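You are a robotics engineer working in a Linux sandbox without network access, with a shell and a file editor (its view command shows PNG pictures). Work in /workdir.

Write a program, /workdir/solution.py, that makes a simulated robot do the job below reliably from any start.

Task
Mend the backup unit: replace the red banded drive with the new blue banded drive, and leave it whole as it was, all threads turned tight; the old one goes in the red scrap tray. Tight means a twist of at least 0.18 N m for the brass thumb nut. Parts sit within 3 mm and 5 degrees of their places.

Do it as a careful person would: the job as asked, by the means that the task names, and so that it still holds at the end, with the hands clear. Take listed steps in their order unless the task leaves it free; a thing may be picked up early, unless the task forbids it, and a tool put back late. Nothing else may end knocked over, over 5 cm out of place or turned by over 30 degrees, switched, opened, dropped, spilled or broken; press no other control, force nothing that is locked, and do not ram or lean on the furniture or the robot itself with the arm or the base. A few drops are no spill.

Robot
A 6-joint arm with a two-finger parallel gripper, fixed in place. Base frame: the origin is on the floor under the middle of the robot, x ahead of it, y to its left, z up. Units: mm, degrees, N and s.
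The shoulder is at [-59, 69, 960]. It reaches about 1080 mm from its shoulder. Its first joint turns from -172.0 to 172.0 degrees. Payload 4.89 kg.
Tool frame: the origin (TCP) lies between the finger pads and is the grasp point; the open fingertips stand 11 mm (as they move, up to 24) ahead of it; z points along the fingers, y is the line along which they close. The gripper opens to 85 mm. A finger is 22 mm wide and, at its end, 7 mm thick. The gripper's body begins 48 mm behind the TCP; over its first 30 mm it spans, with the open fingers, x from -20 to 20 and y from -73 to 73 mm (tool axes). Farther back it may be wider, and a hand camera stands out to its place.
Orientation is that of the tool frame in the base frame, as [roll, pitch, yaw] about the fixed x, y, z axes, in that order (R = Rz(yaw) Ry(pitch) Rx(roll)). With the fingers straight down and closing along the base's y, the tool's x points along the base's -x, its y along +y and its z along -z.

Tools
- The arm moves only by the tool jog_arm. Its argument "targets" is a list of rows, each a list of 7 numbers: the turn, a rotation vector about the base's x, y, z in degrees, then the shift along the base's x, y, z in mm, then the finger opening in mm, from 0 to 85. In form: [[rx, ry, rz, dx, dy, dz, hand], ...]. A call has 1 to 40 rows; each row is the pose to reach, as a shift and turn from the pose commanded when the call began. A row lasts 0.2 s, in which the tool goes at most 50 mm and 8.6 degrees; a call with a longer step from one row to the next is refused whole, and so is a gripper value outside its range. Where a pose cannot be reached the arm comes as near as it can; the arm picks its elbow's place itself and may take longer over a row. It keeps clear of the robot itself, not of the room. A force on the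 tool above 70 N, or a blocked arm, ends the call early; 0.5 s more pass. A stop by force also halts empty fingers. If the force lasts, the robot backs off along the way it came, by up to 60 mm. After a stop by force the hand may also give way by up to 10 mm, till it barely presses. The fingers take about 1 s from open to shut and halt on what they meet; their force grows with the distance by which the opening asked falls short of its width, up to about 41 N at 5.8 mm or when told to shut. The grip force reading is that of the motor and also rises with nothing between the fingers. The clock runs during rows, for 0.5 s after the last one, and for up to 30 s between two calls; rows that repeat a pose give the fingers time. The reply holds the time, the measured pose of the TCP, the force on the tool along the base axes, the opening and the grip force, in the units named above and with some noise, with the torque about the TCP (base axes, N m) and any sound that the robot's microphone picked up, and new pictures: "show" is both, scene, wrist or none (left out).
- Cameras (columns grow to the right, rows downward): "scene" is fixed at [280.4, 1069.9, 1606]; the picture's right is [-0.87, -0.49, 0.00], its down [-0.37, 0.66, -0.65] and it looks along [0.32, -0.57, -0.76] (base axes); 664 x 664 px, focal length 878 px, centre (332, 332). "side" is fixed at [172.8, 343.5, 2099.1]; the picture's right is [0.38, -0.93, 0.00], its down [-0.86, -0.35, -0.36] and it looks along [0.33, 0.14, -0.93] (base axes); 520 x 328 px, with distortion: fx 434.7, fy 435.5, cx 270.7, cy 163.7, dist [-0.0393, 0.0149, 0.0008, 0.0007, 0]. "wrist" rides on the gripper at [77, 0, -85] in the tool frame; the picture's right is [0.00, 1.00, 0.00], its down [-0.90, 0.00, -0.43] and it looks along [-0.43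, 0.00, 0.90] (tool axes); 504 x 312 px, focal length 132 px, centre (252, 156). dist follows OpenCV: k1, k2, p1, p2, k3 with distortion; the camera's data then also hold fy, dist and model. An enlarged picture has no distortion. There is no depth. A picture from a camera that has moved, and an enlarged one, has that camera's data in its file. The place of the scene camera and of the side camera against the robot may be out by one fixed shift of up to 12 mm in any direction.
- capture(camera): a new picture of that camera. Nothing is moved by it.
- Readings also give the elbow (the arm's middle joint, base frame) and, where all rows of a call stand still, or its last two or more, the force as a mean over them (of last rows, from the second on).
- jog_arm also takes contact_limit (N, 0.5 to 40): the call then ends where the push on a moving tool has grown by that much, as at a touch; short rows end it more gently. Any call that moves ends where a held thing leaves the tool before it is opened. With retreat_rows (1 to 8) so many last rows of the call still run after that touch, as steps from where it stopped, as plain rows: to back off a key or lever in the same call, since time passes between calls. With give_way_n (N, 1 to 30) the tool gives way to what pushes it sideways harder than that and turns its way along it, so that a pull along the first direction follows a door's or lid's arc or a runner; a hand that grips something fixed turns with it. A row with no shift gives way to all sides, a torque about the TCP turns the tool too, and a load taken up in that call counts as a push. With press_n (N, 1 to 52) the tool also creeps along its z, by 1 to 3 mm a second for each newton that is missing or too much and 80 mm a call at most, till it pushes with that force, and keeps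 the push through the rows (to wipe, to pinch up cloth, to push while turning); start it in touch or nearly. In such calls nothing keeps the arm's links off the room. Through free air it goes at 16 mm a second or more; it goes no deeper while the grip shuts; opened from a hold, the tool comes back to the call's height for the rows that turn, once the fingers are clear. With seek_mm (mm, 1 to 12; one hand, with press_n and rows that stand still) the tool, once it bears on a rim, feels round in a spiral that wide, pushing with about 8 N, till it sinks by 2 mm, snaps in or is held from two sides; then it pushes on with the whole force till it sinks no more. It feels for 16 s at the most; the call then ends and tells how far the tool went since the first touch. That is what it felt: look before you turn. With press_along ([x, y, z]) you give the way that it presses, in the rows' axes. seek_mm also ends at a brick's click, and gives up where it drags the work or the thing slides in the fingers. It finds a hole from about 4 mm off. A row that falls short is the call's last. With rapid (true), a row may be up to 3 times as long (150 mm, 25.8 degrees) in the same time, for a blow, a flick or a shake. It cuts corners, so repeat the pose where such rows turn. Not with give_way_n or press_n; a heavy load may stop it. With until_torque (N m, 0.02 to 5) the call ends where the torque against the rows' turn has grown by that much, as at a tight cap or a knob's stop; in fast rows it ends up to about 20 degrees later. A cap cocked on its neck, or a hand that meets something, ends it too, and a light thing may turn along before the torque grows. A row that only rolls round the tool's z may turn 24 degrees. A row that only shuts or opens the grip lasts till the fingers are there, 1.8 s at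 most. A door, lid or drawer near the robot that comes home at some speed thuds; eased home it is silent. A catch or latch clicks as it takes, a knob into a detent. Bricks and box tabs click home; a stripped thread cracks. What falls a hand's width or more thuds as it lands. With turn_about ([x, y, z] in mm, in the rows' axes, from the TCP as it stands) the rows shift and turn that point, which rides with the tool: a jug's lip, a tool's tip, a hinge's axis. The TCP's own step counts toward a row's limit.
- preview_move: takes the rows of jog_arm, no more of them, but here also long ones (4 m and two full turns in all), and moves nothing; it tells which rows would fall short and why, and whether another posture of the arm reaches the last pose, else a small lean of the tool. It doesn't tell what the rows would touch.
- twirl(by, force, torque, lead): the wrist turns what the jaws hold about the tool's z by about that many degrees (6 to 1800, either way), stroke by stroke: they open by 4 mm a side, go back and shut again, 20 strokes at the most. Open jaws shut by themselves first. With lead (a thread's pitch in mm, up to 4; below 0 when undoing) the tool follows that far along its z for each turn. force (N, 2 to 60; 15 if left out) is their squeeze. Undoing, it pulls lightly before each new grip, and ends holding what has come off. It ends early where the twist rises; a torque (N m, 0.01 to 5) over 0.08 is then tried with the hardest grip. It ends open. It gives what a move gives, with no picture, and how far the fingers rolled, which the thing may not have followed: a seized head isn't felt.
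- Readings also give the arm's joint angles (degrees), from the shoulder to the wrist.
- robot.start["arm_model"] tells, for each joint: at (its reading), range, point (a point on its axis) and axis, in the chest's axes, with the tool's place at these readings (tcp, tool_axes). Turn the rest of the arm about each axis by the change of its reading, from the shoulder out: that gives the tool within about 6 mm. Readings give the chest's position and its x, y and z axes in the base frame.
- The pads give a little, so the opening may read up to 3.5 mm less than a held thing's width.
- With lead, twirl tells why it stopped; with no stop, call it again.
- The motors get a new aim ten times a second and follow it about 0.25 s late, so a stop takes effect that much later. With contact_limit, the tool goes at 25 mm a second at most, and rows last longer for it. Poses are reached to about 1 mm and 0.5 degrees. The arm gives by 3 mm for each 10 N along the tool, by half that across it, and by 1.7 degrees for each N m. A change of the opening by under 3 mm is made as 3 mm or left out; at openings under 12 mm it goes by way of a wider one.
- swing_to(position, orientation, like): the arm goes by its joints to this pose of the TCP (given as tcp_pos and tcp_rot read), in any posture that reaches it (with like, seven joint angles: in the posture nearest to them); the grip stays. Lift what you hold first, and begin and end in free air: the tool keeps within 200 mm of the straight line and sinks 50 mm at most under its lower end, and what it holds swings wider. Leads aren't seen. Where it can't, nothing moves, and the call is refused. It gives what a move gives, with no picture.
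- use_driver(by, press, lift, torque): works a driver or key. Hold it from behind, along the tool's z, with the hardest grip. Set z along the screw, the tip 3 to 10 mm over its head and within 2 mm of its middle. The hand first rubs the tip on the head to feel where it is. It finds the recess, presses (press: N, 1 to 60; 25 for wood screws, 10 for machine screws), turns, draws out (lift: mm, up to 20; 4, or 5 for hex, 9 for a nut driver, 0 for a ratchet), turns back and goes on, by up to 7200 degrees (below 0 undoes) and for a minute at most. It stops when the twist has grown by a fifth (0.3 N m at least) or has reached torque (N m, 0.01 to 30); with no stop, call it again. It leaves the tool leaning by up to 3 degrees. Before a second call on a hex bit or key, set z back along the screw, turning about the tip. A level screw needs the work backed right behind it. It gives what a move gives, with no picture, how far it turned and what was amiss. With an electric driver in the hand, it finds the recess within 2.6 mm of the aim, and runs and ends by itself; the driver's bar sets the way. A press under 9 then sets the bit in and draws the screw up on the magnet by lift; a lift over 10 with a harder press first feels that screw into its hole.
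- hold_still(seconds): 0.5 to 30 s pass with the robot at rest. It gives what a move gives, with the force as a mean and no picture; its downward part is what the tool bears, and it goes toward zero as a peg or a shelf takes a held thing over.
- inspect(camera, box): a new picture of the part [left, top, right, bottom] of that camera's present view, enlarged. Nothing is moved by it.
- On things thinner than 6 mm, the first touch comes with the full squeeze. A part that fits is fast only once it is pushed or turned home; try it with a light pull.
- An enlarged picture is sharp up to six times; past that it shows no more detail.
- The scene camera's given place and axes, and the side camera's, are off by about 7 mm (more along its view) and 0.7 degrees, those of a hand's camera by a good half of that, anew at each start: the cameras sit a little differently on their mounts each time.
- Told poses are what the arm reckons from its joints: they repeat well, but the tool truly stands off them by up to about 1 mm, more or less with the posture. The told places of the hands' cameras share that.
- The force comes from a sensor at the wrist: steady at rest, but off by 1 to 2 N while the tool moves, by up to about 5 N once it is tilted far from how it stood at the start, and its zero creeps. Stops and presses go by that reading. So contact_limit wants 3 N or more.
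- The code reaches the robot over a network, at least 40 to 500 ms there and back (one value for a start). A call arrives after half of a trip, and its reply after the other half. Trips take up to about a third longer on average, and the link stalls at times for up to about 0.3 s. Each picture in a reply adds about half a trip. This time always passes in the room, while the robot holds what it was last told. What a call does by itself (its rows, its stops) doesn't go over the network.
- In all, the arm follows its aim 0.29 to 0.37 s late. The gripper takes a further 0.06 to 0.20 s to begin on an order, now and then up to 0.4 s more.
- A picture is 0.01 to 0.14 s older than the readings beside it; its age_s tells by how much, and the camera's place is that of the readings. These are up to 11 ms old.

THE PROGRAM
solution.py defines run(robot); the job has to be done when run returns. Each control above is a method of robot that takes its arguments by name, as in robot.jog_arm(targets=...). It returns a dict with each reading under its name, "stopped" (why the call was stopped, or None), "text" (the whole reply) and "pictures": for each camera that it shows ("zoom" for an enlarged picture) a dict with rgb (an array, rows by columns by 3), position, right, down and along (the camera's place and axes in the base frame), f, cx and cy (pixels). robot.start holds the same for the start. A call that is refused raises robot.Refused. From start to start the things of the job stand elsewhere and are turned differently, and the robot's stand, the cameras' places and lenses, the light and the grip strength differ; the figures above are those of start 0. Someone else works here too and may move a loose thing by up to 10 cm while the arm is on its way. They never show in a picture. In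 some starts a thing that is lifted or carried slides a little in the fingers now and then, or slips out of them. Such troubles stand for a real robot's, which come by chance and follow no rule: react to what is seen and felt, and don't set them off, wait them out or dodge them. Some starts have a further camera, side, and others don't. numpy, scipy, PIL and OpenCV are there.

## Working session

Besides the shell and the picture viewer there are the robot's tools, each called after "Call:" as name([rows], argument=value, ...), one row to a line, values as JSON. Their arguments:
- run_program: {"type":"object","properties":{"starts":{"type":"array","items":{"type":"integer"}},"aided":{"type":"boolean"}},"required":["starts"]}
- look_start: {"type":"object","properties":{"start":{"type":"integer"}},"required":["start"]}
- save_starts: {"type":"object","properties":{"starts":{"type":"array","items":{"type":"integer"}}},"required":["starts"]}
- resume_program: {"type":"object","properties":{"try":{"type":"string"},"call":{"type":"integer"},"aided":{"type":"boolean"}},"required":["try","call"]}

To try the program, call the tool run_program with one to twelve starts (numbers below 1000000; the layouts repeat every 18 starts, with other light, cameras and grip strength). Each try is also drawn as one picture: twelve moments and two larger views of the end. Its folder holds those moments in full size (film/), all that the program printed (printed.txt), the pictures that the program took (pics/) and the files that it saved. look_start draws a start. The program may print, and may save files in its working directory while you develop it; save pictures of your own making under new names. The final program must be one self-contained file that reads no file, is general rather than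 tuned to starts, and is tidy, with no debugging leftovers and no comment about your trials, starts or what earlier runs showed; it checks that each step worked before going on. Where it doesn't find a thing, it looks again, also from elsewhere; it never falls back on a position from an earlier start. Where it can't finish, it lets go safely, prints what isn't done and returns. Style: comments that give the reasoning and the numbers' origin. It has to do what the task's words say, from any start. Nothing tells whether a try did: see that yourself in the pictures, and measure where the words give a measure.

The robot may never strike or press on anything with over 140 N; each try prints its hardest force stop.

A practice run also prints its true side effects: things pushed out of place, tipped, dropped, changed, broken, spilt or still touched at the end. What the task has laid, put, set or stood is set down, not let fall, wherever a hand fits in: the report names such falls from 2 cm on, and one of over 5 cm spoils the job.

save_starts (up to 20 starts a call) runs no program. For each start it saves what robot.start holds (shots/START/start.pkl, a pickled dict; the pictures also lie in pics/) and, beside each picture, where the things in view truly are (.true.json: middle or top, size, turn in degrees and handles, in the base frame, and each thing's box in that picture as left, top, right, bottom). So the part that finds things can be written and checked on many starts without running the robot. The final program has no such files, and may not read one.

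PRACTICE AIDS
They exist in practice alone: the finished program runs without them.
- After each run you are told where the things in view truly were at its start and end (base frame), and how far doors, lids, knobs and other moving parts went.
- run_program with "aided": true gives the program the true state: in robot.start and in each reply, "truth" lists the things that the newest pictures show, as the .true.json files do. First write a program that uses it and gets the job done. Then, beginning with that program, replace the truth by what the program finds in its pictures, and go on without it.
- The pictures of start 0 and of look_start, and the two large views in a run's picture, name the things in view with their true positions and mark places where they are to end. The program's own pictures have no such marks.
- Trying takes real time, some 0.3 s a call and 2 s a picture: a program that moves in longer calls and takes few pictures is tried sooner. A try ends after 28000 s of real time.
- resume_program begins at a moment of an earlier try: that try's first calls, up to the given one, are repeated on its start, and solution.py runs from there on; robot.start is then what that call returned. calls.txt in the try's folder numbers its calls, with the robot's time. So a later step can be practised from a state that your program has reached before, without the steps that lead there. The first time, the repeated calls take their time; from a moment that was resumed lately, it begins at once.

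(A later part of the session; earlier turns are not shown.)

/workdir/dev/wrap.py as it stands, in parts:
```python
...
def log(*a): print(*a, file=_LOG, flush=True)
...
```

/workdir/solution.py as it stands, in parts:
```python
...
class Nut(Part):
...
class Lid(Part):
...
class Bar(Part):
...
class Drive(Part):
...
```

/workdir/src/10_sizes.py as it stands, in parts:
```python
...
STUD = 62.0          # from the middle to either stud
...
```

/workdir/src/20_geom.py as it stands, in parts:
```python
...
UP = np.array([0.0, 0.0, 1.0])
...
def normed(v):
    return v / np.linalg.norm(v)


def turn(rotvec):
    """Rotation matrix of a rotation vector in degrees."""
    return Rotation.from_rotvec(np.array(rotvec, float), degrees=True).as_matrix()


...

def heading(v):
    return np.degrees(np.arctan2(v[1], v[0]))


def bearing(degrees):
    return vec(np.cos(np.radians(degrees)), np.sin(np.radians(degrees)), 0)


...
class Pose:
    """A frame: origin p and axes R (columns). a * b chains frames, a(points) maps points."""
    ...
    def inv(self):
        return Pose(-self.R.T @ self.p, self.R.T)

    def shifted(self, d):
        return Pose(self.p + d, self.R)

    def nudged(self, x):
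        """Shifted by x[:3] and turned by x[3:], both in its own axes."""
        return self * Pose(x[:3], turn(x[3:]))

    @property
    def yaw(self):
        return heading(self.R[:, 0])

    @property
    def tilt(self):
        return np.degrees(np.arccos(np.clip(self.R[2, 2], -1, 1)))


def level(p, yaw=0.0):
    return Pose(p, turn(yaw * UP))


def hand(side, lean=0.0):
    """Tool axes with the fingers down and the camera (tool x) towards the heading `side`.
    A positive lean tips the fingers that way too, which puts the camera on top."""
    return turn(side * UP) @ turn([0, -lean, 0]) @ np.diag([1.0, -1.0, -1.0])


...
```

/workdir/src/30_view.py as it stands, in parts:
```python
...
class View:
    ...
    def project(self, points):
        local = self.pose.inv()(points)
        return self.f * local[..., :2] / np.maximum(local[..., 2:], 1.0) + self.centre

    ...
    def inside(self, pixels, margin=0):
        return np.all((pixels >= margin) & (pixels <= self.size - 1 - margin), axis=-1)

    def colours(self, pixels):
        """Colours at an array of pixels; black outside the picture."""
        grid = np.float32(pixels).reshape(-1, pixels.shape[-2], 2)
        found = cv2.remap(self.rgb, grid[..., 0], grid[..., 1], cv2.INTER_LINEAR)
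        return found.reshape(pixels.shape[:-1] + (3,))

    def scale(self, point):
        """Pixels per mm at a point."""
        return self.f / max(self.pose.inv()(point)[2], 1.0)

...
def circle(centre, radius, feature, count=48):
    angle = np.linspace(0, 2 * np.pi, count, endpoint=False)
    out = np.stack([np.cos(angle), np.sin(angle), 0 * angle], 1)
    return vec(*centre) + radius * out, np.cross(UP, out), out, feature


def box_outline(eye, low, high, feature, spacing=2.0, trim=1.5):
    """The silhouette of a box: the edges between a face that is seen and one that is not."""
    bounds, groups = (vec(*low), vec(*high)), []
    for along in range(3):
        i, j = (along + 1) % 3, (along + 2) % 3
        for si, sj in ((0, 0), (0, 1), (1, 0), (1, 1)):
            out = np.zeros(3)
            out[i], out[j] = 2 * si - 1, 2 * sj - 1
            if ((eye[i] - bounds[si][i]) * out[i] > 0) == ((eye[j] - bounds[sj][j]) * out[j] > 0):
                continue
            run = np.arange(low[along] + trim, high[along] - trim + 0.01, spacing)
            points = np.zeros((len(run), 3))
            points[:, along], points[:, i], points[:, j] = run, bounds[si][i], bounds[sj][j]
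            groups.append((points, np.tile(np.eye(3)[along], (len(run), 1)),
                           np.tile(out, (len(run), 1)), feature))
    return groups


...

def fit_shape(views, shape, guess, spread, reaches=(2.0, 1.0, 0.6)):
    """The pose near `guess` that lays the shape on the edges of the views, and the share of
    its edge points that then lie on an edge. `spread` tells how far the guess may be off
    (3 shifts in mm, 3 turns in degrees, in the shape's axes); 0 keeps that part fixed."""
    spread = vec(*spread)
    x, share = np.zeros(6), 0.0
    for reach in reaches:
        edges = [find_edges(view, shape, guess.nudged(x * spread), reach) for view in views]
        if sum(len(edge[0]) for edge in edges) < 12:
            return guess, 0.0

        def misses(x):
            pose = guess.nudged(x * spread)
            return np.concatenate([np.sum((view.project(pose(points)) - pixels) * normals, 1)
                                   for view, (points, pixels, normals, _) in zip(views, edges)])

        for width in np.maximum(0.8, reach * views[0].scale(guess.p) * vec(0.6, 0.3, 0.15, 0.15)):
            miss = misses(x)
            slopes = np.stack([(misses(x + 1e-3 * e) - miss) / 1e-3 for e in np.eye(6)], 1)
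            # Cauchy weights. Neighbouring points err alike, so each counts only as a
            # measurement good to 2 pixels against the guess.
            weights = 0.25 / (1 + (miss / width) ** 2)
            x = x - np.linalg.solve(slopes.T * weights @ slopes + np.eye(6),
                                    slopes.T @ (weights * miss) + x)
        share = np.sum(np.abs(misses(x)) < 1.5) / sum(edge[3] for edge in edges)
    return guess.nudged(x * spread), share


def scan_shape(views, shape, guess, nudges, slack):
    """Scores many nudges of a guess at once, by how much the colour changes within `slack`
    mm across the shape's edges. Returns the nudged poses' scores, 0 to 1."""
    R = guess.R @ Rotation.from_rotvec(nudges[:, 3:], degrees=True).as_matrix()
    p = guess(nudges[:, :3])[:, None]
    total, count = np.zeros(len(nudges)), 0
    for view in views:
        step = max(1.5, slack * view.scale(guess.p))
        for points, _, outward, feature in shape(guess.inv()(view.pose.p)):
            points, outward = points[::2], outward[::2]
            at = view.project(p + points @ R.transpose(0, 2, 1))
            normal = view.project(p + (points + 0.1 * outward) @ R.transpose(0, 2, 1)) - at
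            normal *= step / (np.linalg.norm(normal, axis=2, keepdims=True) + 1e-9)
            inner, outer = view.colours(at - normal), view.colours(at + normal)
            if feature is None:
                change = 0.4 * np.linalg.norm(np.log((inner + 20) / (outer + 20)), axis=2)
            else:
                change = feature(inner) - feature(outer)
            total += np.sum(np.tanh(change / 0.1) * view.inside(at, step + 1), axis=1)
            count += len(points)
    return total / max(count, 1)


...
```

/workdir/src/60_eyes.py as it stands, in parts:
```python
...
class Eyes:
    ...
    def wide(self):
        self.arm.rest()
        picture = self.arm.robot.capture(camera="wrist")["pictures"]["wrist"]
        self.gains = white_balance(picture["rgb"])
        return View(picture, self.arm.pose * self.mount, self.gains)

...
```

View /workdir/dev/a.png

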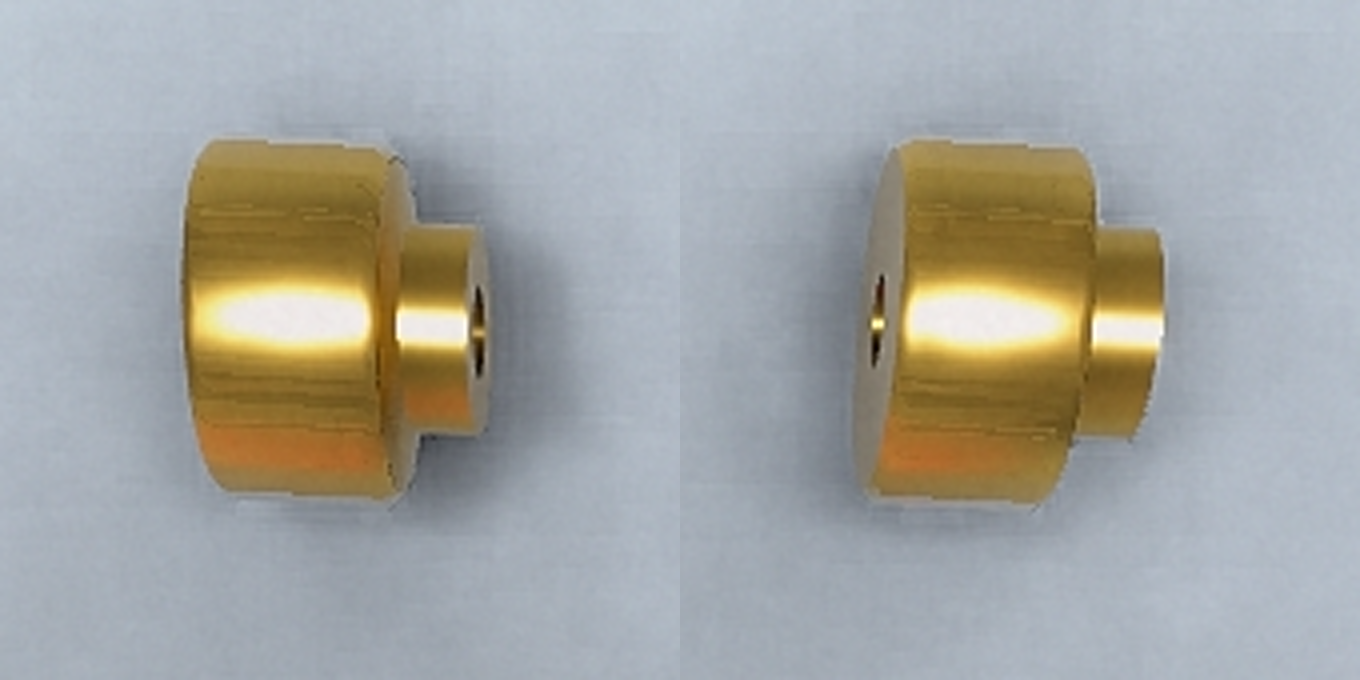

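```bash
cd /workdir && mkdir -p dev/v1 && cp src/*.py dev/v1/ && python3 - <<'EOF'
p='src/20_geom.py'; s=open(p).read()
old=s[s.index("    def nudged(self, x):"):s.index("    @property\n    def yaw")]
new='''    def turned(self, rotvec, about=None):
        """Turned about a point, or else about its own origin."""
        about = self.p if about is None else about
        R = turn(rotvec)
        return Pose(about + R @ (self.p - about), R @ self.R)

    def nudged(self, x):
        """Shifted by x[:3] and turned by x[3:]."""
        return self.turned(x[3:]).shifted(x[:3])

'''
s=s.replace(old,new)
s=s.replace('''def heading(v):''','''def swing(a, b):
    """Rotation vector of the shortest turn from one direction to another."""
    axis = np.cross(a, b)
    sine = np.linalg.norm(axis)
    return axis * np.degrees(np.arctan2(sine, a @ b)) / max(sine, 1e-9)


def heading(v):''')
open(p,'w').write(s)

p='src/30_view.py'; s=open(p).read()
s=s[:s.index("def scan_shape(")]
s=s.replace('''    (3 shifts in mm, 3 turns in degrees, in the shape's axes); 0 keeps that part fixed."""''','''    (3 shifts in mm, 3 turns in degrees); 0 keeps that part fixed."""''')
s=s.replace('''def fit_shape(views, shape, guess, spread, reaches=(2.0, 1.0, 0.6)):''','''def fit_shape(views, shape, guess, spread, reaches=(2.5, 1.5, 1.0, 0.6)):''')
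s+='''def scan_shape(views, shape, guess, shifts, slack):
    """The best of many shifts of a guess and its score, which tells how much the colour
    changes within `slack` mm across the shape's edges."""
    total, count = np.zeros(len(shifts)), 0
    for view in views:
        step = max(1.5, slack * view.scale(guess.p))
        for points, _, outward, feature in shape(guess.inv()(view.pose.p)):
            points, outward = points[::2], outward[::2]
            normal = view.project(guess(points + 0.1 * outward)) - view.project(guess(points))
            normal *= step / (np.linalg.norm(normal, axis=1, keepdims=True) + 1e-9)
            at = view.project(guess(points) + shifts[:, None])
            inner, outer = view.colours(at - normal), view.colours(at + normal)
            if feature is None:
                change = 0.4 * np.linalg.norm(np.log((inner + 20) / (outer + 20)), axis=2)
            else:
                change = feature(inner) - feature(outer)
            total += np.sum(np.tanh(change / 0.1) * view.inside(at, step + 1), axis=1)
            count += len(points)
    return guess.shifted(shifts[np.argmax(total)]), total.max() / max(count, 1)


def search_shape(views, shape, guesses, shifts, spread, slack=1.2):
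    """Fits the shape from the most promising of the shifted guesses, and from the first
    guess as it stands, which wins when all is nearly even."""
    seeds = sorted((scan_shape(views, shape, guess, shifts, slack) for guess in guesses),
                   key=lambda seed: -seed[1])
    first = fit_shape(views, shape, guesses[0], spread)
    best = max((fit_shape(views, shape, pose, spread) for pose, _ in seeds[:6]), key=lambda fit: fit[1])
    return best if best[1] > first[1] + 0.02 else first


def around(half, step):
    """Level shifts of up to `half` mm each way."""
    ticks = np.arange(-half, half + 0.01, step)
    return grid(ticks, ticks, (0,))
'''
s=s.replace('''def box_outline(''','''def cylinder_outline(eye, radius, low, high):
    """The silhouette of an upright cylinder's side, with the near halves of its two rims."""
    groups = []
    for z in (low, high):
        points, tangents, out, _ = circle((0, 0, z), radius, None, 48)
        near = out @ eye > radius
        groups.append((points[near], tangents[near], out[near], None))
    run = np.arange(low + 1, high - 0.9, 1.5)
    aside = np.degrees(np.arccos(min(radius / max(np.hypot(*eye[:2]), 1e-6), 1)))
    for out in (bearing(heading(eye) + aside), bearing(heading(eye) - aside)):
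        groups.append((radius * out + np.outer(run, UP), np.tile(UP, (len(run), 1)),
                       np.tile(out, (len(run), 1)), None))
    return [group for group in groups if len(group[0]) and aside > 0]


def box_outline(''')
s=s.replace('''    def colours(self, pixels):
        """Colours at an array of pixels; black outside the picture."""
        grid = np.float32(pixels).reshape(-1, pixels.shape[-2], 2)
        found = cv2.remap(self.rgb, grid[..., 0], grid[..., 1], cv2.INTER_LINEAR)''','''    def colours(self, pixels):
        """Colours at an array of pixels; black outside the picture."""
        rows = np.float32(pixels).reshape(-1, pixels.shape[-2], 2)
        found = cv2.remap(self.rgb, rows[..., 0], rows[..., 1], cv2.INTER_LINEAR)''')
open(p,'w').write(s)
EOF
cat > src/40_parts.py <<'EOF'


# ---------------------------------------------------------------- the parts
# A part's frame has its origin in the middle of its top face and z up. The fingers close
# along its y unless it has fallen over.

def bore_shape(eye):
    return [circle((0, 0, 0), 3.35, None, 32)]


def nut_shape(eye):
    """A knurled head of 26 by 14 mm on a collar of 15.6 by 6 mm."""
    rise = normed(eye - Nut.middle)[2]
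    groups = []
    if rise > 0.3:
        groups += bore_shape(eye) + [circle((0, 0, 0), 12.05, None, 64)]
    if rise < -0.3:
        groups += [circle((0, 0, -20), 3.35, None, 32), circle((0, 0, -20), 7.8, None, 40)]
    if rise < -0.8:
        groups += [circle((0, 0, -14), 12.6, None, 64)]
    elif rise < 0.7:
        groups += cylinder_outline(eye, 12.8, -14, 0)
    if abs(rise) < 0.3:
        groups += cylinder_outline(eye, 7.8, -20, -14)
    return groups


def lid_shape(eye):
    return ([circle((x, 0, 0), 4.0, None, 32) for x in (-STUD, STUD)]
            + box_outline(eye, *Lid.solids[1], darkness)
            + box_outline(eye, *Lid.solids[0], None, spacing=8, trim=10))


def bar_shape(eye):
    faces = [z for z, seen in ((0, eye[2] > 20), (-10, eye[2] < -30)) if seen]
    return ([circle((x, 0, z), 3.8, None, 32) for x in (-STUD, STUD) for z in faces]
            + box_outline(eye, *Bar.box, yellowness, spacing=3))


def drive_shape(colour):
    return lambda eye: (box_outline(eye, (-5, -35, -14.5), (5, 35, 0), colour, spacing=1.5)
                        + box_outline(eye, *Drive.box, None, spacing=3))


def tray_shape(eye):
    return box_outline(eye, (-72, -58, -26), (72, 58, 0), redness, spacing=4, trim=6)


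def fingertips(width):
    """How far the fingertips stand ahead of the TCP: they swing on 57 mm links, from 24 mm
    when shut to 11 mm when open."""
    return np.sqrt(57 ** 2 - max(width / 2 - 6.5, 0) ** 2) - 33


def finger_drop(R):
    """How far the lowest corner of the fingers hangs under the point where the pads bear,
    which is 8 mm behind the tips; the fingers are 22 mm wide."""
    return 8 * abs(R[2, 2]) + 11 * abs(R[2, 0])


class Grip:
    """A way to hold a part: the part's pose in the tool frame, and the width held."""

    def __init__(self, held, width):
        self.held, self.width = held, width
        self.opening = min(width + 18, 85)

    def tool(self, pose):
        """The tool's pose that goes with a pose of the part."""
        return pose * self.held.inv()


class Part:
    """A loose part.

    box, solids   its bounds, and the boxes that it is made of
    widths        its width along each of its axes that the fingers may close on
    middle        where the pads are to bear, and grip_to, how deep the fingers may reach
    free_at, pull how far it must be lifted out of its place, and with how much force at most
    mask, mark    the colour by which it is sought, and that patch's middle, length and axis
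    turns         the turns about that patch in which it may be lying
    rests         (turn, cost) of the ways in which it may be set down
    agree         the share of its outline that must be seen to trust a fit
    """

    pose = None    # as last seen or set down
    pull = 10

    @property
    def solids(self):
        return [self.box]

    def corners(self, pose):
        return pose(corners(*self.box))

    def twins(self, pose):
        """The poses in which the part looks the same."""
        return [pose, pose * level((0, 0, 0), 180)]

    def closings(self):
        """(pose, direction, width) for the lines along which the fingers could close."""
        return [(self.pose, sign * self.pose.R[:, axis], width)
                for axis, width in self.widths.items() for sign in (1, -1)]

    def grasp(self, pose, across, width, lean):
        """The tool's pose for closing on the part along `across`."""
        R = hand(heading(across) + 90, lean)
        R = turn(swing(R[:, 1], across)) @ R
        pads = pose(self.middle)
        floor = pose.p[2] + self.grip_to
        if pose.tilt > 30:
            # A fallen part: the fingers stay 2 mm over its underside there.
            floor = pads[2] - max(width for axis, width in self.widths.items()
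                                  if abs(pose.R[2, axis]) > 0.4 or self.round) / 2 + 2
        pads[2] = max(pads[2], floor + finger_drop(R) + (width / 2 + 7) * abs(across[2]))
        return Pose(pads - (fingertips(width) - 8) * R[:, 2], R)
EOF
```

```text
(no output)
```

```bash
cd /workdir && ls -la . src dev dev/v1 && wc -l src/*.py dev/v1/*.py && cat dev/build.sh && cat src/00_head.py src/10_sizes.py src/20_geom.py
```

```text
.:
total 104
drwxr-xr-x  9 agent agent  4096 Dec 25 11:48 .
drwxr-xr-x 22 root  root   4096 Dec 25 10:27 ..
drwxr-xr-x  2 agent agent  4096 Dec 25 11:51 __pycache__
drwxr-xr-x  3 agent agent  4096 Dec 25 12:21 dev
drwxr-xr-x  2 agent agent  4096 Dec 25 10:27 pics
drwxr-xr-x 28 agent agent  4096 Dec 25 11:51 runs
drwxr-xr-x 20 agent agent  4096 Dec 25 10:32 shots
-rw-r--r--  1 agent agent 67195 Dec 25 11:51 solution.py
drwxr-xr-x  2 agent agent  4096 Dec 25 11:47 src
drwxr-xr-x  3 agent agent  4096 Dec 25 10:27 start0

dev:
total 15236
drwxr-xr-x 3 agent agent    4096 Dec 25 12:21 .
drwxr-xr-x 9 agent agent    4096 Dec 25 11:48 ..
-rw-r--r-- 1 agent agent    8954 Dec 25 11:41 30_view_old.py
-rw-r--r-- 1 agent agent   11487 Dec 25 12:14 30_view_prev.py
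-rw-r--r-- 1 agent agent  658592 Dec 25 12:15 a.png
-rw-r--r-- 1 agent agent 3092221 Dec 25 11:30 b.png
-rw-r--r-- 1 agent agent    3418 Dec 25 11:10 base.py
-rwxr-xr-x 1 agent agent     504 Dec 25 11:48 build.sh
-rw-r--r-- 1 agent agent    2812 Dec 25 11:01 ex1.py
-rw-r--r-- 1 agent agent    2399 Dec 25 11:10 ex2.py
-rw-r--r-- 1 agent agent    2385 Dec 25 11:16 ex3.py
-rw-r--r-- 1 agent agent    1095 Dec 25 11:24 ex4.py
-rw-r--r-- 1 agent agent    1090 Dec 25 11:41 lib.py
-rw-r--r-- 1 agent agent 3400290 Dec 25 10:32 m0.png
-rw-r--r-- 1 agent agent 3556265 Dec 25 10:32 m1.png
-rw-r--r-- 1 agent agent     618 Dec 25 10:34 mont.py
-rw-r--r-- 1 agent agent 4750977 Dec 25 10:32 ms.png
-rw-r--r-- 1 agent agent    5552 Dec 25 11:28 obs.pkl
-rw-r--r-- 1 agent agent     857 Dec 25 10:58 reach.py
-rw-r--r-- 1 agent agent    2375 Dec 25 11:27 t1.py
-rw-r--r-- 1 agent agent     694 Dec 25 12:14 t10.py
-rw-r--r-- 1 agent agent    2384 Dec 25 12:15 t11.py
-rw-r--r-- 1 agent agent    1358 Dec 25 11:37 t2.py
-rw-r--r-- 1 agent agent    1126 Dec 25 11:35 t3.py
-rw-r--r-- 1 agent agent    1543 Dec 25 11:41 t4.py
-rw-r--r-- 1 agent agent     659 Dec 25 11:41 t5.py
-rw-r--r-- 1 agent agent     706 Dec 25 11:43 t6.py
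-rw-r--r-- 1 agent agent     843 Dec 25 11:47 t7.py
-rw-r--r-- 1 agent agent     325 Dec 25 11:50 t8.py
-rw-r--r-- 1 agent agent    1019 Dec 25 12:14 t9.py
drwxr-xr-x 2 agent agent    4096 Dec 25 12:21 v1
-rw-r--r-- 1 agent agent    4144 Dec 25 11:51 wrap.py

dev/v1:
total 88
drwxr-xr-x 2 agent agent  4096 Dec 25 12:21 .
drwxr-xr-x 3 agent agent  4096 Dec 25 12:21 ..
-rw-r--r-- 1 agent agent   791 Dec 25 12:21 00_head.py
-rw-r--r-- 1 agent agent   771 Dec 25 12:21 10_sizes.py
-rw-r--r-- 1 agent agent  2095 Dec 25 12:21 20_geom.py
-rw-r--r-- 1 agent agent 11670 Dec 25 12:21 30_view.py
-rw-r--r-- 1 agent agent  3951 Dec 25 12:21 40_parts.py
-rw-r--r-- 1 agent agent  6622 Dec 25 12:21 50_arm.py
-rw-r--r-- 1 agent agent  8244 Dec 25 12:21 60_eyes.py
-rw-r--r-- 1 agent agent 28856 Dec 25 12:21 70_job.py

src:
total 96
drwxr-xr-x 2 agent agent  4096 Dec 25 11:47 .
drwxr-xr-x 9 agent agent  4096 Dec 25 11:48 ..
-rw-r--r-- 1 agent agent   791 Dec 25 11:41 00_head.py
-rw-r--r-- 1 agent agent   771 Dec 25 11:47 10_sizes.py
-rw-r--r-- 1 agent agent  2549 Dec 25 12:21 20_geom.py
-rw-r--r-- 1 agent agent 12584 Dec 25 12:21 30_view.py
-rw-r--r-- 1 agent agent  4430 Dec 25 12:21 40_parts.py
-rw-r--r-- 1 agent agent  6622 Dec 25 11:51 50_arm.py
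-rw-r--r-- 1 agent agent  8244 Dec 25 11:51 60_eyes.py
-rw-r--r-- 1 agent agent 28856 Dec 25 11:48 70_job.py
    26 src/00_head.py
    18 src/10_sizes.py
    96 src/20_geom.py
   252 src/30_view.py
   116 src/40_parts.py
   139 src/50_arm.py
   156 src/60_eyes.py
   584 src/70_job.py
    26 dev/v1/00_head.py
    18 dev/v1/10_sizes.py
    83 dev/v1/20_geom.py
   236 dev/v1/30_view.py
   112 dev/v1/40_parts.py
   139 dev/v1/50_arm.py
   156 dev/v1/60_eyes.py
   584 dev/v1/70_job.py
  2741 total
#!/bin/bash
# build.sh [final | extra.py]
cd /workdir
cat src/*.py > solution.py
if [ "$1" != final ]; then
  echo -e '\n\nDEV_RUN = None\nDEV_METHODS = "survey take search examine lift bring touch_down release seat park unscrew remove remove_nut find_old_drive find_tray scrap_old_drive fit_new_drive refit refit_nut tighten free_hand right_up turn_over"' >> solution.py
  [ -n "$1" ] && cat "$1" >> solution.py
  cat dev/wrap.py >> solution.py
fi
python3 -m py_compile solution.py && wc -l solution.py
"""Replaces the faulty drive of the backup unit.

Order of work: undo both thumb nuts, lift off the lid and the clamp bar, lay the red banded
drive in the scrap tray, push the blue banded one home, put bar, lid and nuts back, tighten.

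The hand camera is calibrated on the two nuts. Every part is looked at just before it is
gripped, looked at again between the fingers before it is set down, and lowered by touch.
Units are mm, degrees, N and N m.
"""
import itertools

import cv2
import numpy as np
from scipy.ndimage import gaussian_filter1d
from scipy.optimize import least_squares
from scipy.spatial.transform import Rotation


class Mishap(Exception):
    """A step went wrong in a way that another attempt may mend."""


class Unfinished(Exception):
    """The job cannot go on."""


# ---------------------------------------------------------------- the unit's measures
# Measured on the work with the hand camera and by touch. The unit's frame has its origin
# midway between the tops of the tight nuts, x along the unit and z up.

STUD = 62.0          # from the middle to either stud
STUD_TIP = -8.0
LID_TOP = -20.0      # the lid's plate; its handle reaches up to 0
BAR_TOP = -23.0
DRIVE_TOP = -33.0
BASE_TOP = -68.0     # the face with the slots
BOARD = -143.0       # the board that unit, tray and spare drive stand on
MAT = -153.0
SLOTS = (-32.0, 0.0, 32.0)
PITCH = 1.0          # M6, right-handed
THREAD = 6.4         # how high a nut's top stands where its thread begins
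TIGHT = 0.32         # 0.18 is asked; the torque reading wavers by 0.03


# ---------------------------------------------------------------- geometry

UP = np.array([0.0, 0.0, 1.0])


def vec(*values):
    return np.array(values, float)


def normed(v):
    return v / np.linalg.norm(v)


def turn(rotvec):
    """Rotation matrix of a rotation vector in degrees."""
    return Rotation.from_rotvec(np.array(rotvec, float), degrees=True).as_matrix()


def turn_vector(matrix):
    return Rotation.from_matrix(matrix).as_rotvec(degrees=True)


def swing(a, b):
    """Rotation vector of the shortest turn from one direction to another."""
    axis = np.cross(a, b)
    sine = np.linalg.norm(axis)
    return axis * np.degrees(np.arctan2(sine, a @ b)) / max(sine, 1e-9)


def heading(v):
    return np.degrees(np.arctan2(v[1], v[0]))


def bearing(degrees):
    return vec(np.cos(np.radians(degrees)), np.sin(np.radians(degrees)), 0)


def wrap(degrees, period=360.0):
    return (degrees + period / 2) % period - period / 2


class Pose:
    """A frame: origin p and axes R (columns). a * b chains frames, a(points) maps points."""

    def __init__(self, p=(0, 0, 0), R=np.eye(3)):
        self.p, self.R = np.array(p, float), np.array(R, float)

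    def __call__(self, points):
        return np.asarray(points, float) @ self.R.T + self.p

    def __mul__(self, other):
        return Pose(self(other.p), self.R @ other.R)

    def inv(self):
        return Pose(-self.R.T @ self.p, self.R.T)

    def shifted(self, d):
        return Pose(self.p + d, self.R)

    def turned(self, rotvec, about=None):
        """Turned about a point, or else about its own origin."""
        about = self.p if about is None else about
        R = turn(rotvec)
        return Pose(about + R @ (self.p - about), R @ self.R)

    def nudged(self, x):
        """Shifted by x[:3] and turned by x[3:]."""
        return self.turned(x[3:]).shifted(x[:3])

    @property
    def yaw(self):
        return heading(self.R[:, 0])

    @property
    def tilt(self):
        return np.degrees(np.arccos(np.clip(self.R[2, 2], -1, 1)))


def level(p, yaw=0.0):
    return Pose(p, turn(yaw * UP))


def hand(side, lean=0.0):
    """Tool axes with the fingers down and the camera (tool x) towards the heading `side`.
    A positive lean tips the fingers that way too, which puts the camera on top."""
    return turn(side * UP) @ turn([0, -lean, 0]) @ np.diag([1.0, -1.0, -1.0])


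def corners(low, high):
    return np.array(list(itertools.product(*zip(low, high))), float)


def grid(*axes):
    return np.array(list(itertools.product(*axes)), float)
```

```bash
cd /workdir && cat src/30_view.py src/40_parts.py
```

```text
# ---------------------------------------------------------------- pictures

def yellowness(rgb):
    return (np.minimum(rgb[..., 0], rgb[..., 1]) - rgb[..., 2]) / (rgb.max(-1) + 20)


def blueness(rgb):
    return (rgb[..., 2] - np.maximum(rgb[..., 0], 2 * rgb[..., 1] - rgb[..., 2])) / (rgb.max(-1) + 20)


def redness(rgb):
    return (rgb[..., 0] - rgb[..., 1:].max(-1)) / (rgb.max(-1) + 20)


def darkness(rgb):
    return -0.5 * np.log(rgb.mean(-1) + 20)


def white_balance(rgb):
    """Gains that take the colour cast out: most of a wide picture is grey."""
    log = np.log(rgb[(rgb.min(-1) > 50) & (rgb.max(-1) < 245)] + 1.0)
    return np.exp(-np.median(log - log.mean(1, keepdims=True), axis=0))


def told_camera(picture):
    axes = np.array([picture["right"], picture["down"], picture["along"]]).T
    return Pose(picture["position"], Rotation.from_matrix(axes).as_matrix())


class View:
    """A picture with its pinhole camera."""

    def __init__(self, picture, pose, gains):
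        self.pose, self.f = pose, picture["f"]
        # cx and cy count from the picture's corner, array indices from a pixel's middle.
        self.centre = vec(picture["cx"] - 0.5, picture["cy"] - 0.5)
        self.rgb = (picture["rgb"] * gains).astype(np.float32)
        self.size = np.array(self.rgb.shape[1::-1])

    def project(self, points):
        local = self.pose.inv()(points)
        return self.f * local[..., :2] / np.maximum(local[..., 2:], 1.0) + self.centre

    def ray(self, pixel):
        return normed(self.pose.R @ np.append((pixel - self.centre) / self.f, 1.0))

    def inside(self, pixels, margin=0):
        return np.all((pixels >= margin) & (pixels <= self.size - 1 - margin), axis=-1)

    def colours(self, pixels):
        """Colours at an array of pixels; black outside the picture."""
        rows = np.float32(pixels).reshape(-1, pixels.shape[-2], 2)
        found = cv2.remap(self.rgb, rows[..., 0], rows[..., 1], cv2.INTER_LINEAR)
        return found.reshape(pixels.shape[:-1] + (3,))

    def scale(self, point):
        """Pixels per mm at a point."""
        return self.f / max(self.pose.inv()(point)[2], 1.0)

    def patches(self, mask, least=12):
        """Patches of a mask: pixel area, middle, and the two ends of the longest axis."""
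        mask = cv2.morphologyEx(np.uint8(mask), cv2.MORPH_CLOSE, np.ones((3, 3)))
        mask = cv2.morphologyEx(mask, cv2.MORPH_OPEN, np.ones((2, 2)))
        found = []
        for outline in cv2.findContours(mask, cv2.RETR_LIST, cv2.CHAIN_APPROX_NONE)[0]:
            area = cv2.contourArea(outline, oriented=True)
            if -area >= least:  # holes run the other way round
                middle, (a, b), angle = cv2.minAreaRect(outline)
                half = bearing(angle + 90 * (a < b))[:2] * max(a, b) / 2
                found.append((len(outline) / 2 - area, vec(*middle), middle + np.outer([-1, 1], half)))
        return found


class Plan:
    """A view redrawn to scale on the x-y plane of a frame, `half` mm to each side."""

    def __init__(self, view, frame, half, step):
        self.frame, self.step = frame, step
        self.n = int(half / step)
        ticks = np.arange(-self.n, self.n + 1) * step
        x, y = np.meshgrid(ticks, ticks)
        pixels = view.project(frame(np.dstack([x, y, 0 * x])))
        self.seen = view.inside(pixels)
        self.rgb = view.colours(pixels)

    def point(self, column, row):
        return self.frame([(column - self.n) * self.step, (row - self.n) * self.step, 0])

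    def blobs(self, mask, least):
        """Patches of the mask over `least` mm2, largest first: (frame with x along the
        patch, length, width, area) of the tightest rectangle round each."""
        mask = cv2.morphologyEx(np.uint8(mask & self.seen), cv2.MORPH_OPEN, np.ones((2, 2)))
        found = []
        for outline in cv2.findContours(mask, cv2.RETR_EXTERNAL, cv2.CHAIN_APPROX_NONE)[0]:
            area = (cv2.contourArea(outline) + len(outline) / 2) * self.step ** 2
            if area >= least:
                (column, row), (a, b), angle = cv2.minAreaRect(outline)
                axes = self.frame.R @ turn((angle + 90 * (a < b)) * UP)
                found.append((Pose(self.point(column - 0.5, row - 0.5), axes),
                              (max(a, b) + 1) * self.step, (min(a, b) + 1) * self.step, area))
        return sorted(found, key=lambda blob: -blob[3])


# ---------------------------------------------------------------- fitting shapes to edges
# A shape is a function of the eye's place in the shape's own frame. It returns its visible
# edges as groups (points, tangents, outward directions, feature); the feature is a colour
# measure that falls when the edge is crossed outwards, or None for any change of colour.

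def circle(centre, radius, feature, count=48):
    angle = np.linspace(0, 2 * np.pi, count, endpoint=False)
    out = np.stack([np.cos(angle), np.sin(angle), 0 * angle], 1)
    return vec(*centre) + radius * out, np.cross(UP, out), out, feature


def cylinder_outline(eye, radius, low, high):
    """The silhouette of an upright cylinder's side, with the near halves of its two rims."""
    groups = []
    for z in (low, high):
        points, tangents, out, _ = circle((0, 0, z), radius, None, 48)
        near = out @ eye > radius
        groups.append((points[near], tangents[near], out[near], None))
    run = np.arange(low + 1, high - 0.9, 1.5)
    aside = np.degrees(np.arccos(min(radius / max(np.hypot(*eye[:2]), 1e-6), 1)))
    for out in (bearing(heading(eye) + aside), bearing(heading(eye) - aside)):
        groups.append((radius * out + np.outer(run, UP), np.tile(UP, (len(run), 1)),
                       np.tile(out, (len(run), 1)), None))
    return [group for group in groups if len(group[0]) and aside > 0]


def box_outline(eye, low, high, feature, spacing=2.0, trim=1.5):
    """The silhouette of a box: the edges between a face that is seen and one that is not."""
    bounds, groups = (vec(*low), vec(*high)), []
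    for along in range(3):
        i, j = (along + 1) % 3, (along + 2) % 3
        for si, sj in ((0, 0), (0, 1), (1, 0), (1, 1)):
            out = np.zeros(3)
            out[i], out[j] = 2 * si - 1, 2 * sj - 1
            if ((eye[i] - bounds[si][i]) * out[i] > 0) == ((eye[j] - bounds[sj][j]) * out[j] > 0):
                continue
            run = np.arange(low[along] + trim, high[along] - trim + 0.01, spacing)
            points = np.zeros((len(run), 3))
            points[:, along], points[:, i], points[:, j] = run, bounds[si][i], bounds[sj][j]
            groups.append((points, np.tile(np.eye(3)[along], (len(run), 1)),
                           np.tile(out, (len(run), 1)), feature))
    return groups


def find_edges(view, shape, pose, reach):
    """Searches across each edge of the shape, `reach` mm to either side. Returns the
    shape's points, the pixels found for them, the normals there, and the number sought."""
    found, sought = [], 0
    for points, tangents, outward, feature in shape(pose.inv()(view.pose.p)):
        at = view.project(pose(points))
        along = view.project(pose(points + 0.1 * tangents)) - at
        along /= np.linalg.norm(along, axis=1, keepdims=True) + 1e-9
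        normal = along[:, ::-1] * [1, -1]
        normal *= np.sign(np.sum(normal * (view.project(pose(points + 0.1 * outward)) - at), 1))[:, None]
        span = max(2.5, reach * view.scale(pose(points.mean(0))))
        usable = view.inside(at, 4)
        if not usable.any():
            continue
        points, at, along, normal = points[usable], at[usable], along[usable], normal[usable]
        sought += len(at)
        offsets = np.arange(-np.ceil(span) - 2, np.ceil(span) + 2.1, 0.5)
        line = at[:, None] + offsets[:, None] * normal[:, None]
        profile = sum(view.colours(line + k * along[:, None]) for k in (-1, 0, 1)) / 3
        profile = gaussian_filter1d(profile, 1.5, axis=1)
        if feature is None:
            log = np.log(profile + 20)
            slope = 0.4 * np.linalg.norm(log[:, 4:] - log[:, :-4], axis=2)
        else:
            slope = feature(profile[:, :-4]) - feature(profile[:, 4:])
        offsets = offsets[2:-2]
        slope = slope * view.inside(line[:, 2:-2], 3)
        # Of two edges the one nearer to where it was expected is preferred.
        best = np.argmax((slope * np.exp(-0.5 * (offsets / span) ** 2))[:, 1:-1], 1) + 1
        good = slope[np.arange(len(at)), best] > 0.03  # the grain makes steps of about 0.01
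        # A colour measure is steepest off the edge's middle, so the plain colours place it.
        change = np.linalg.norm(profile[:, 3:-1] - profile[:, 1:-3], axis=2) ** 2 + 1e-6
        offset = offsets[best]
        for _ in range(3):
            weights = change * np.exp(-0.5 * (offsets - offset[:, None]) ** 2)
            offset = weights @ offsets / weights.sum(1)
        found.append((points[good], (at + offset[:, None] * normal)[good], normal[good]))
    if not found:
        return np.zeros((0, 3)), np.zeros((0, 2)), np.zeros((0, 2)), 0
    return (*(np.concatenate(part) for part in zip(*found)), sought)


def fit_shape(views, shape, guess, spread, reaches=(2.5, 1.5, 1.0, 0.6)):
    """The pose near `guess` that lays the shape on the edges of the views, and the share of
    its edge points that then lie on an edge. `spread` tells how far the guess may be off
    (3 shifts in mm, 3 turns in degrees); 0 keeps that part fixed."""
    spread = vec(*spread)
    x, share = np.zeros(6), 0.0
    for reach in reaches:
        edges = [find_edges(view, shape, guess.nudged(x * spread), reach) for view in views]
        if sum(len(edge[0]) for edge in edges) < 12:
            return guess, 0.0

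        def misses(x):
            pose = guess.nudged(x * spread)
            return np.concatenate([np.sum((view.project(pose(points)) - pixels) * normals, 1)
                                   for view, (points, pixels, normals, _) in zip(views, edges)])

        for width in np.maximum(0.8, reach * views[0].scale(guess.p) * vec(0.6, 0.3, 0.15, 0.15)):
            miss = misses(x)
            slopes = np.stack([(misses(x + 1e-3 * e) - miss) / 1e-3 for e in np.eye(6)], 1)
            # Cauchy weights. Neighbouring points err alike, so each counts only as a
            # measurement good to 2 pixels against the guess.
            weights = 0.25 / (1 + (miss / width) ** 2)
            x = x - np.linalg.solve(slopes.T * weights @ slopes + np.eye(6),
                                    slopes.T @ (weights * miss) + x)
        share = np.sum(np.abs(misses(x)) < 1.5) / sum(edge[3] for edge in edges)
    return guess.nudged(x * spread), share


def scan_shape(views, shape, guess, shifts, slack):
    """The best of many shifts of a guess and its score, which tells how much the colour
    changes within `slack` mm across the shape's edges."""
    total, count = np.zeros(len(shifts)), 0
    for view in views:
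        step = max(1.5, slack * view.scale(guess.p))
        for points, _, outward, feature in shape(guess.inv()(view.pose.p)):
            points, outward = points[::2], outward[::2]
            normal = view.project(guess(points + 0.1 * outward)) - view.project(guess(points))
            normal *= step / (np.linalg.norm(normal, axis=1, keepdims=True) + 1e-9)
            at = view.project(guess(points) + shifts[:, None])
            inner, outer = view.colours(at - normal), view.colours(at + normal)
            if feature is None:
                change = 0.4 * np.linalg.norm(np.log((inner + 20) / (outer + 20)), axis=2)
            else:
                change = feature(inner) - feature(outer)
            total += np.sum(np.tanh(change / 0.1) * view.inside(at, step + 1), axis=1)
            count += len(points)
    return guess.shifted(shifts[np.argmax(total)]), total.max() / max(count, 1)


def search_shape(views, shape, guesses, shifts, spread, slack=1.2):
    """Fits the shape from the most promising of the shifted guesses, and from the first
    guess as it stands, which wins when all is nearly even."""
    seeds = sorted((scan_shape(views, shape, guess, shifts, slack) for guess in guesses),
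                   key=lambda seed: -seed[1])
    first = fit_shape(views, shape, guesses[0], spread)
    best = max((fit_shape(views, shape, pose, spread) for pose, _ in seeds[:6]), key=lambda fit: fit[1])
    return best if best[1] > first[1] + 0.02 else first


def around(half, step):
    """Level shifts of up to `half` mm each way."""
    ticks = np.arange(-half, half + 0.01, step)
    return grid(ticks, ticks, (0,))


# ---------------------------------------------------------------- the parts
# A part's frame has its origin in the middle of its top face and z up. The fingers close
# along its y unless it has fallen over.

def bore_shape(eye):
    return [circle((0, 0, 0), 3.35, None, 32)]


def nut_shape(eye):
    """A knurled head of 26 by 14 mm on a collar of 15.6 by 6 mm."""
    rise = normed(eye - Nut.middle)[2]
    groups = []
    if rise > 0.3:
        groups += bore_shape(eye) + [circle((0, 0, 0), 12.05, None, 64)]
    if rise < -0.3:
        groups += [circle((0, 0, -20), 3.35, None, 32), circle((0, 0, -20), 7.8, None, 40)]
    if rise < -0.8:
        groups += [circle((0, 0, -14), 12.6, None, 64)]
    elif rise < 0.7:
        groups += cylinder_outline(eye, 12.8, -14, 0)
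    if abs(rise) < 0.3:
        groups += cylinder_outline(eye, 7.8, -20, -14)
    return groups


def lid_shape(eye):
    return ([circle((x, 0, 0), 4.0, None, 32) for x in (-STUD, STUD)]
            + box_outline(eye, *Lid.solids[1], darkness)
            + box_outline(eye, *Lid.solids[0], None, spacing=8, trim=10))


def bar_shape(eye):
    faces = [z for z, seen in ((0, eye[2] > 20), (-10, eye[2] < -30)) if seen]
    return ([circle((x, 0, z), 3.8, None, 32) for x in (-STUD, STUD) for z in faces]
            + box_outline(eye, *Bar.box, yellowness, spacing=3))


def drive_shape(colour):
    return lambda eye: (box_outline(eye, (-5, -35, -14.5), (5, 35, 0), colour, spacing=1.5)
                        + box_outline(eye, *Drive.box, None, spacing=3))


def tray_shape(eye):
    return box_outline(eye, (-72, -58, -26), (72, 58, 0), redness, spacing=4, trim=6)


def fingertips(width):
    """How far the fingertips stand ahead of the TCP: they swing on 57 mm links, from 24 mm
    when shut to 11 mm when open."""
    return np.sqrt(57 ** 2 - max(width / 2 - 6.5, 0) ** 2) - 33


def finger_drop(R):
    """How far the lowest corner of the fingers hangs under the point where the pads bear,
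    which is 8 mm behind the tips; the fingers are 22 mm wide."""
    return 8 * abs(R[2, 2]) + 11 * abs(R[2, 0])


class Grip:
    """A way to hold a part: the part's pose in the tool frame, and the width held."""

    def __init__(self, held, width):
        self.held, self.width = held, width
        self.opening = min(width + 18, 85)

    def tool(self, pose):
        """The tool's pose that goes with a pose of the part."""
        return pose * self.held.inv()


class Part:
    """A loose part.

    box, solids   its bounds, and the boxes that it is made of
    widths        its width along each of its axes that the fingers may close on
    middle        where the pads are to bear, and grip_to, how deep the fingers may reach
    free_at, pull how far it must be lifted out of its place, and with how much force at most
    mask, mark    the colour by which it is sought, and that patch's middle, length and axis
    turns         the turns about that patch in which it may be lying
    rests         (turn, cost) of the ways in which it may be set down
    agree         the share of its outline that must be seen to trust a fit
    """

    pose = None    # as last seen or set down
    pull = 10

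    @property
    def solids(self):
        return [self.box]

    def corners(self, pose):
        return pose(corners(*self.box))

    def twins(self, pose):
        """The poses in which the part looks the same."""
        return [pose, pose * level((0, 0, 0), 180)]

    def closings(self):
        """(pose, direction, width) for the lines along which the fingers could close."""
        return [(self.pose, sign * self.pose.R[:, axis], width)
                for axis, width in self.widths.items() for sign in (1, -1)]

    def grasp(self, pose, across, width, lean):
        """The tool's pose for closing on the part along `across`."""
        R = hand(heading(across) + 90, lean)
        R = turn(swing(R[:, 1], across)) @ R
        pads = pose(self.middle)
        floor = pose.p[2] + self.grip_to
        if pose.tilt > 30:
            # A fallen part: the fingers stay 2 mm over its underside there.
            floor = pads[2] - max(width for axis, width in self.widths.items()
                                  if abs(pose.R[2, axis]) > 0.4 or self.round) / 2 + 2
        pads[2] = max(pads[2], floor + finger_drop(R) + (width / 2 + 7) * abs(across[2]))
        return Pose(pads - (fingertips(width) - 8) * R[:, 2], R)
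```

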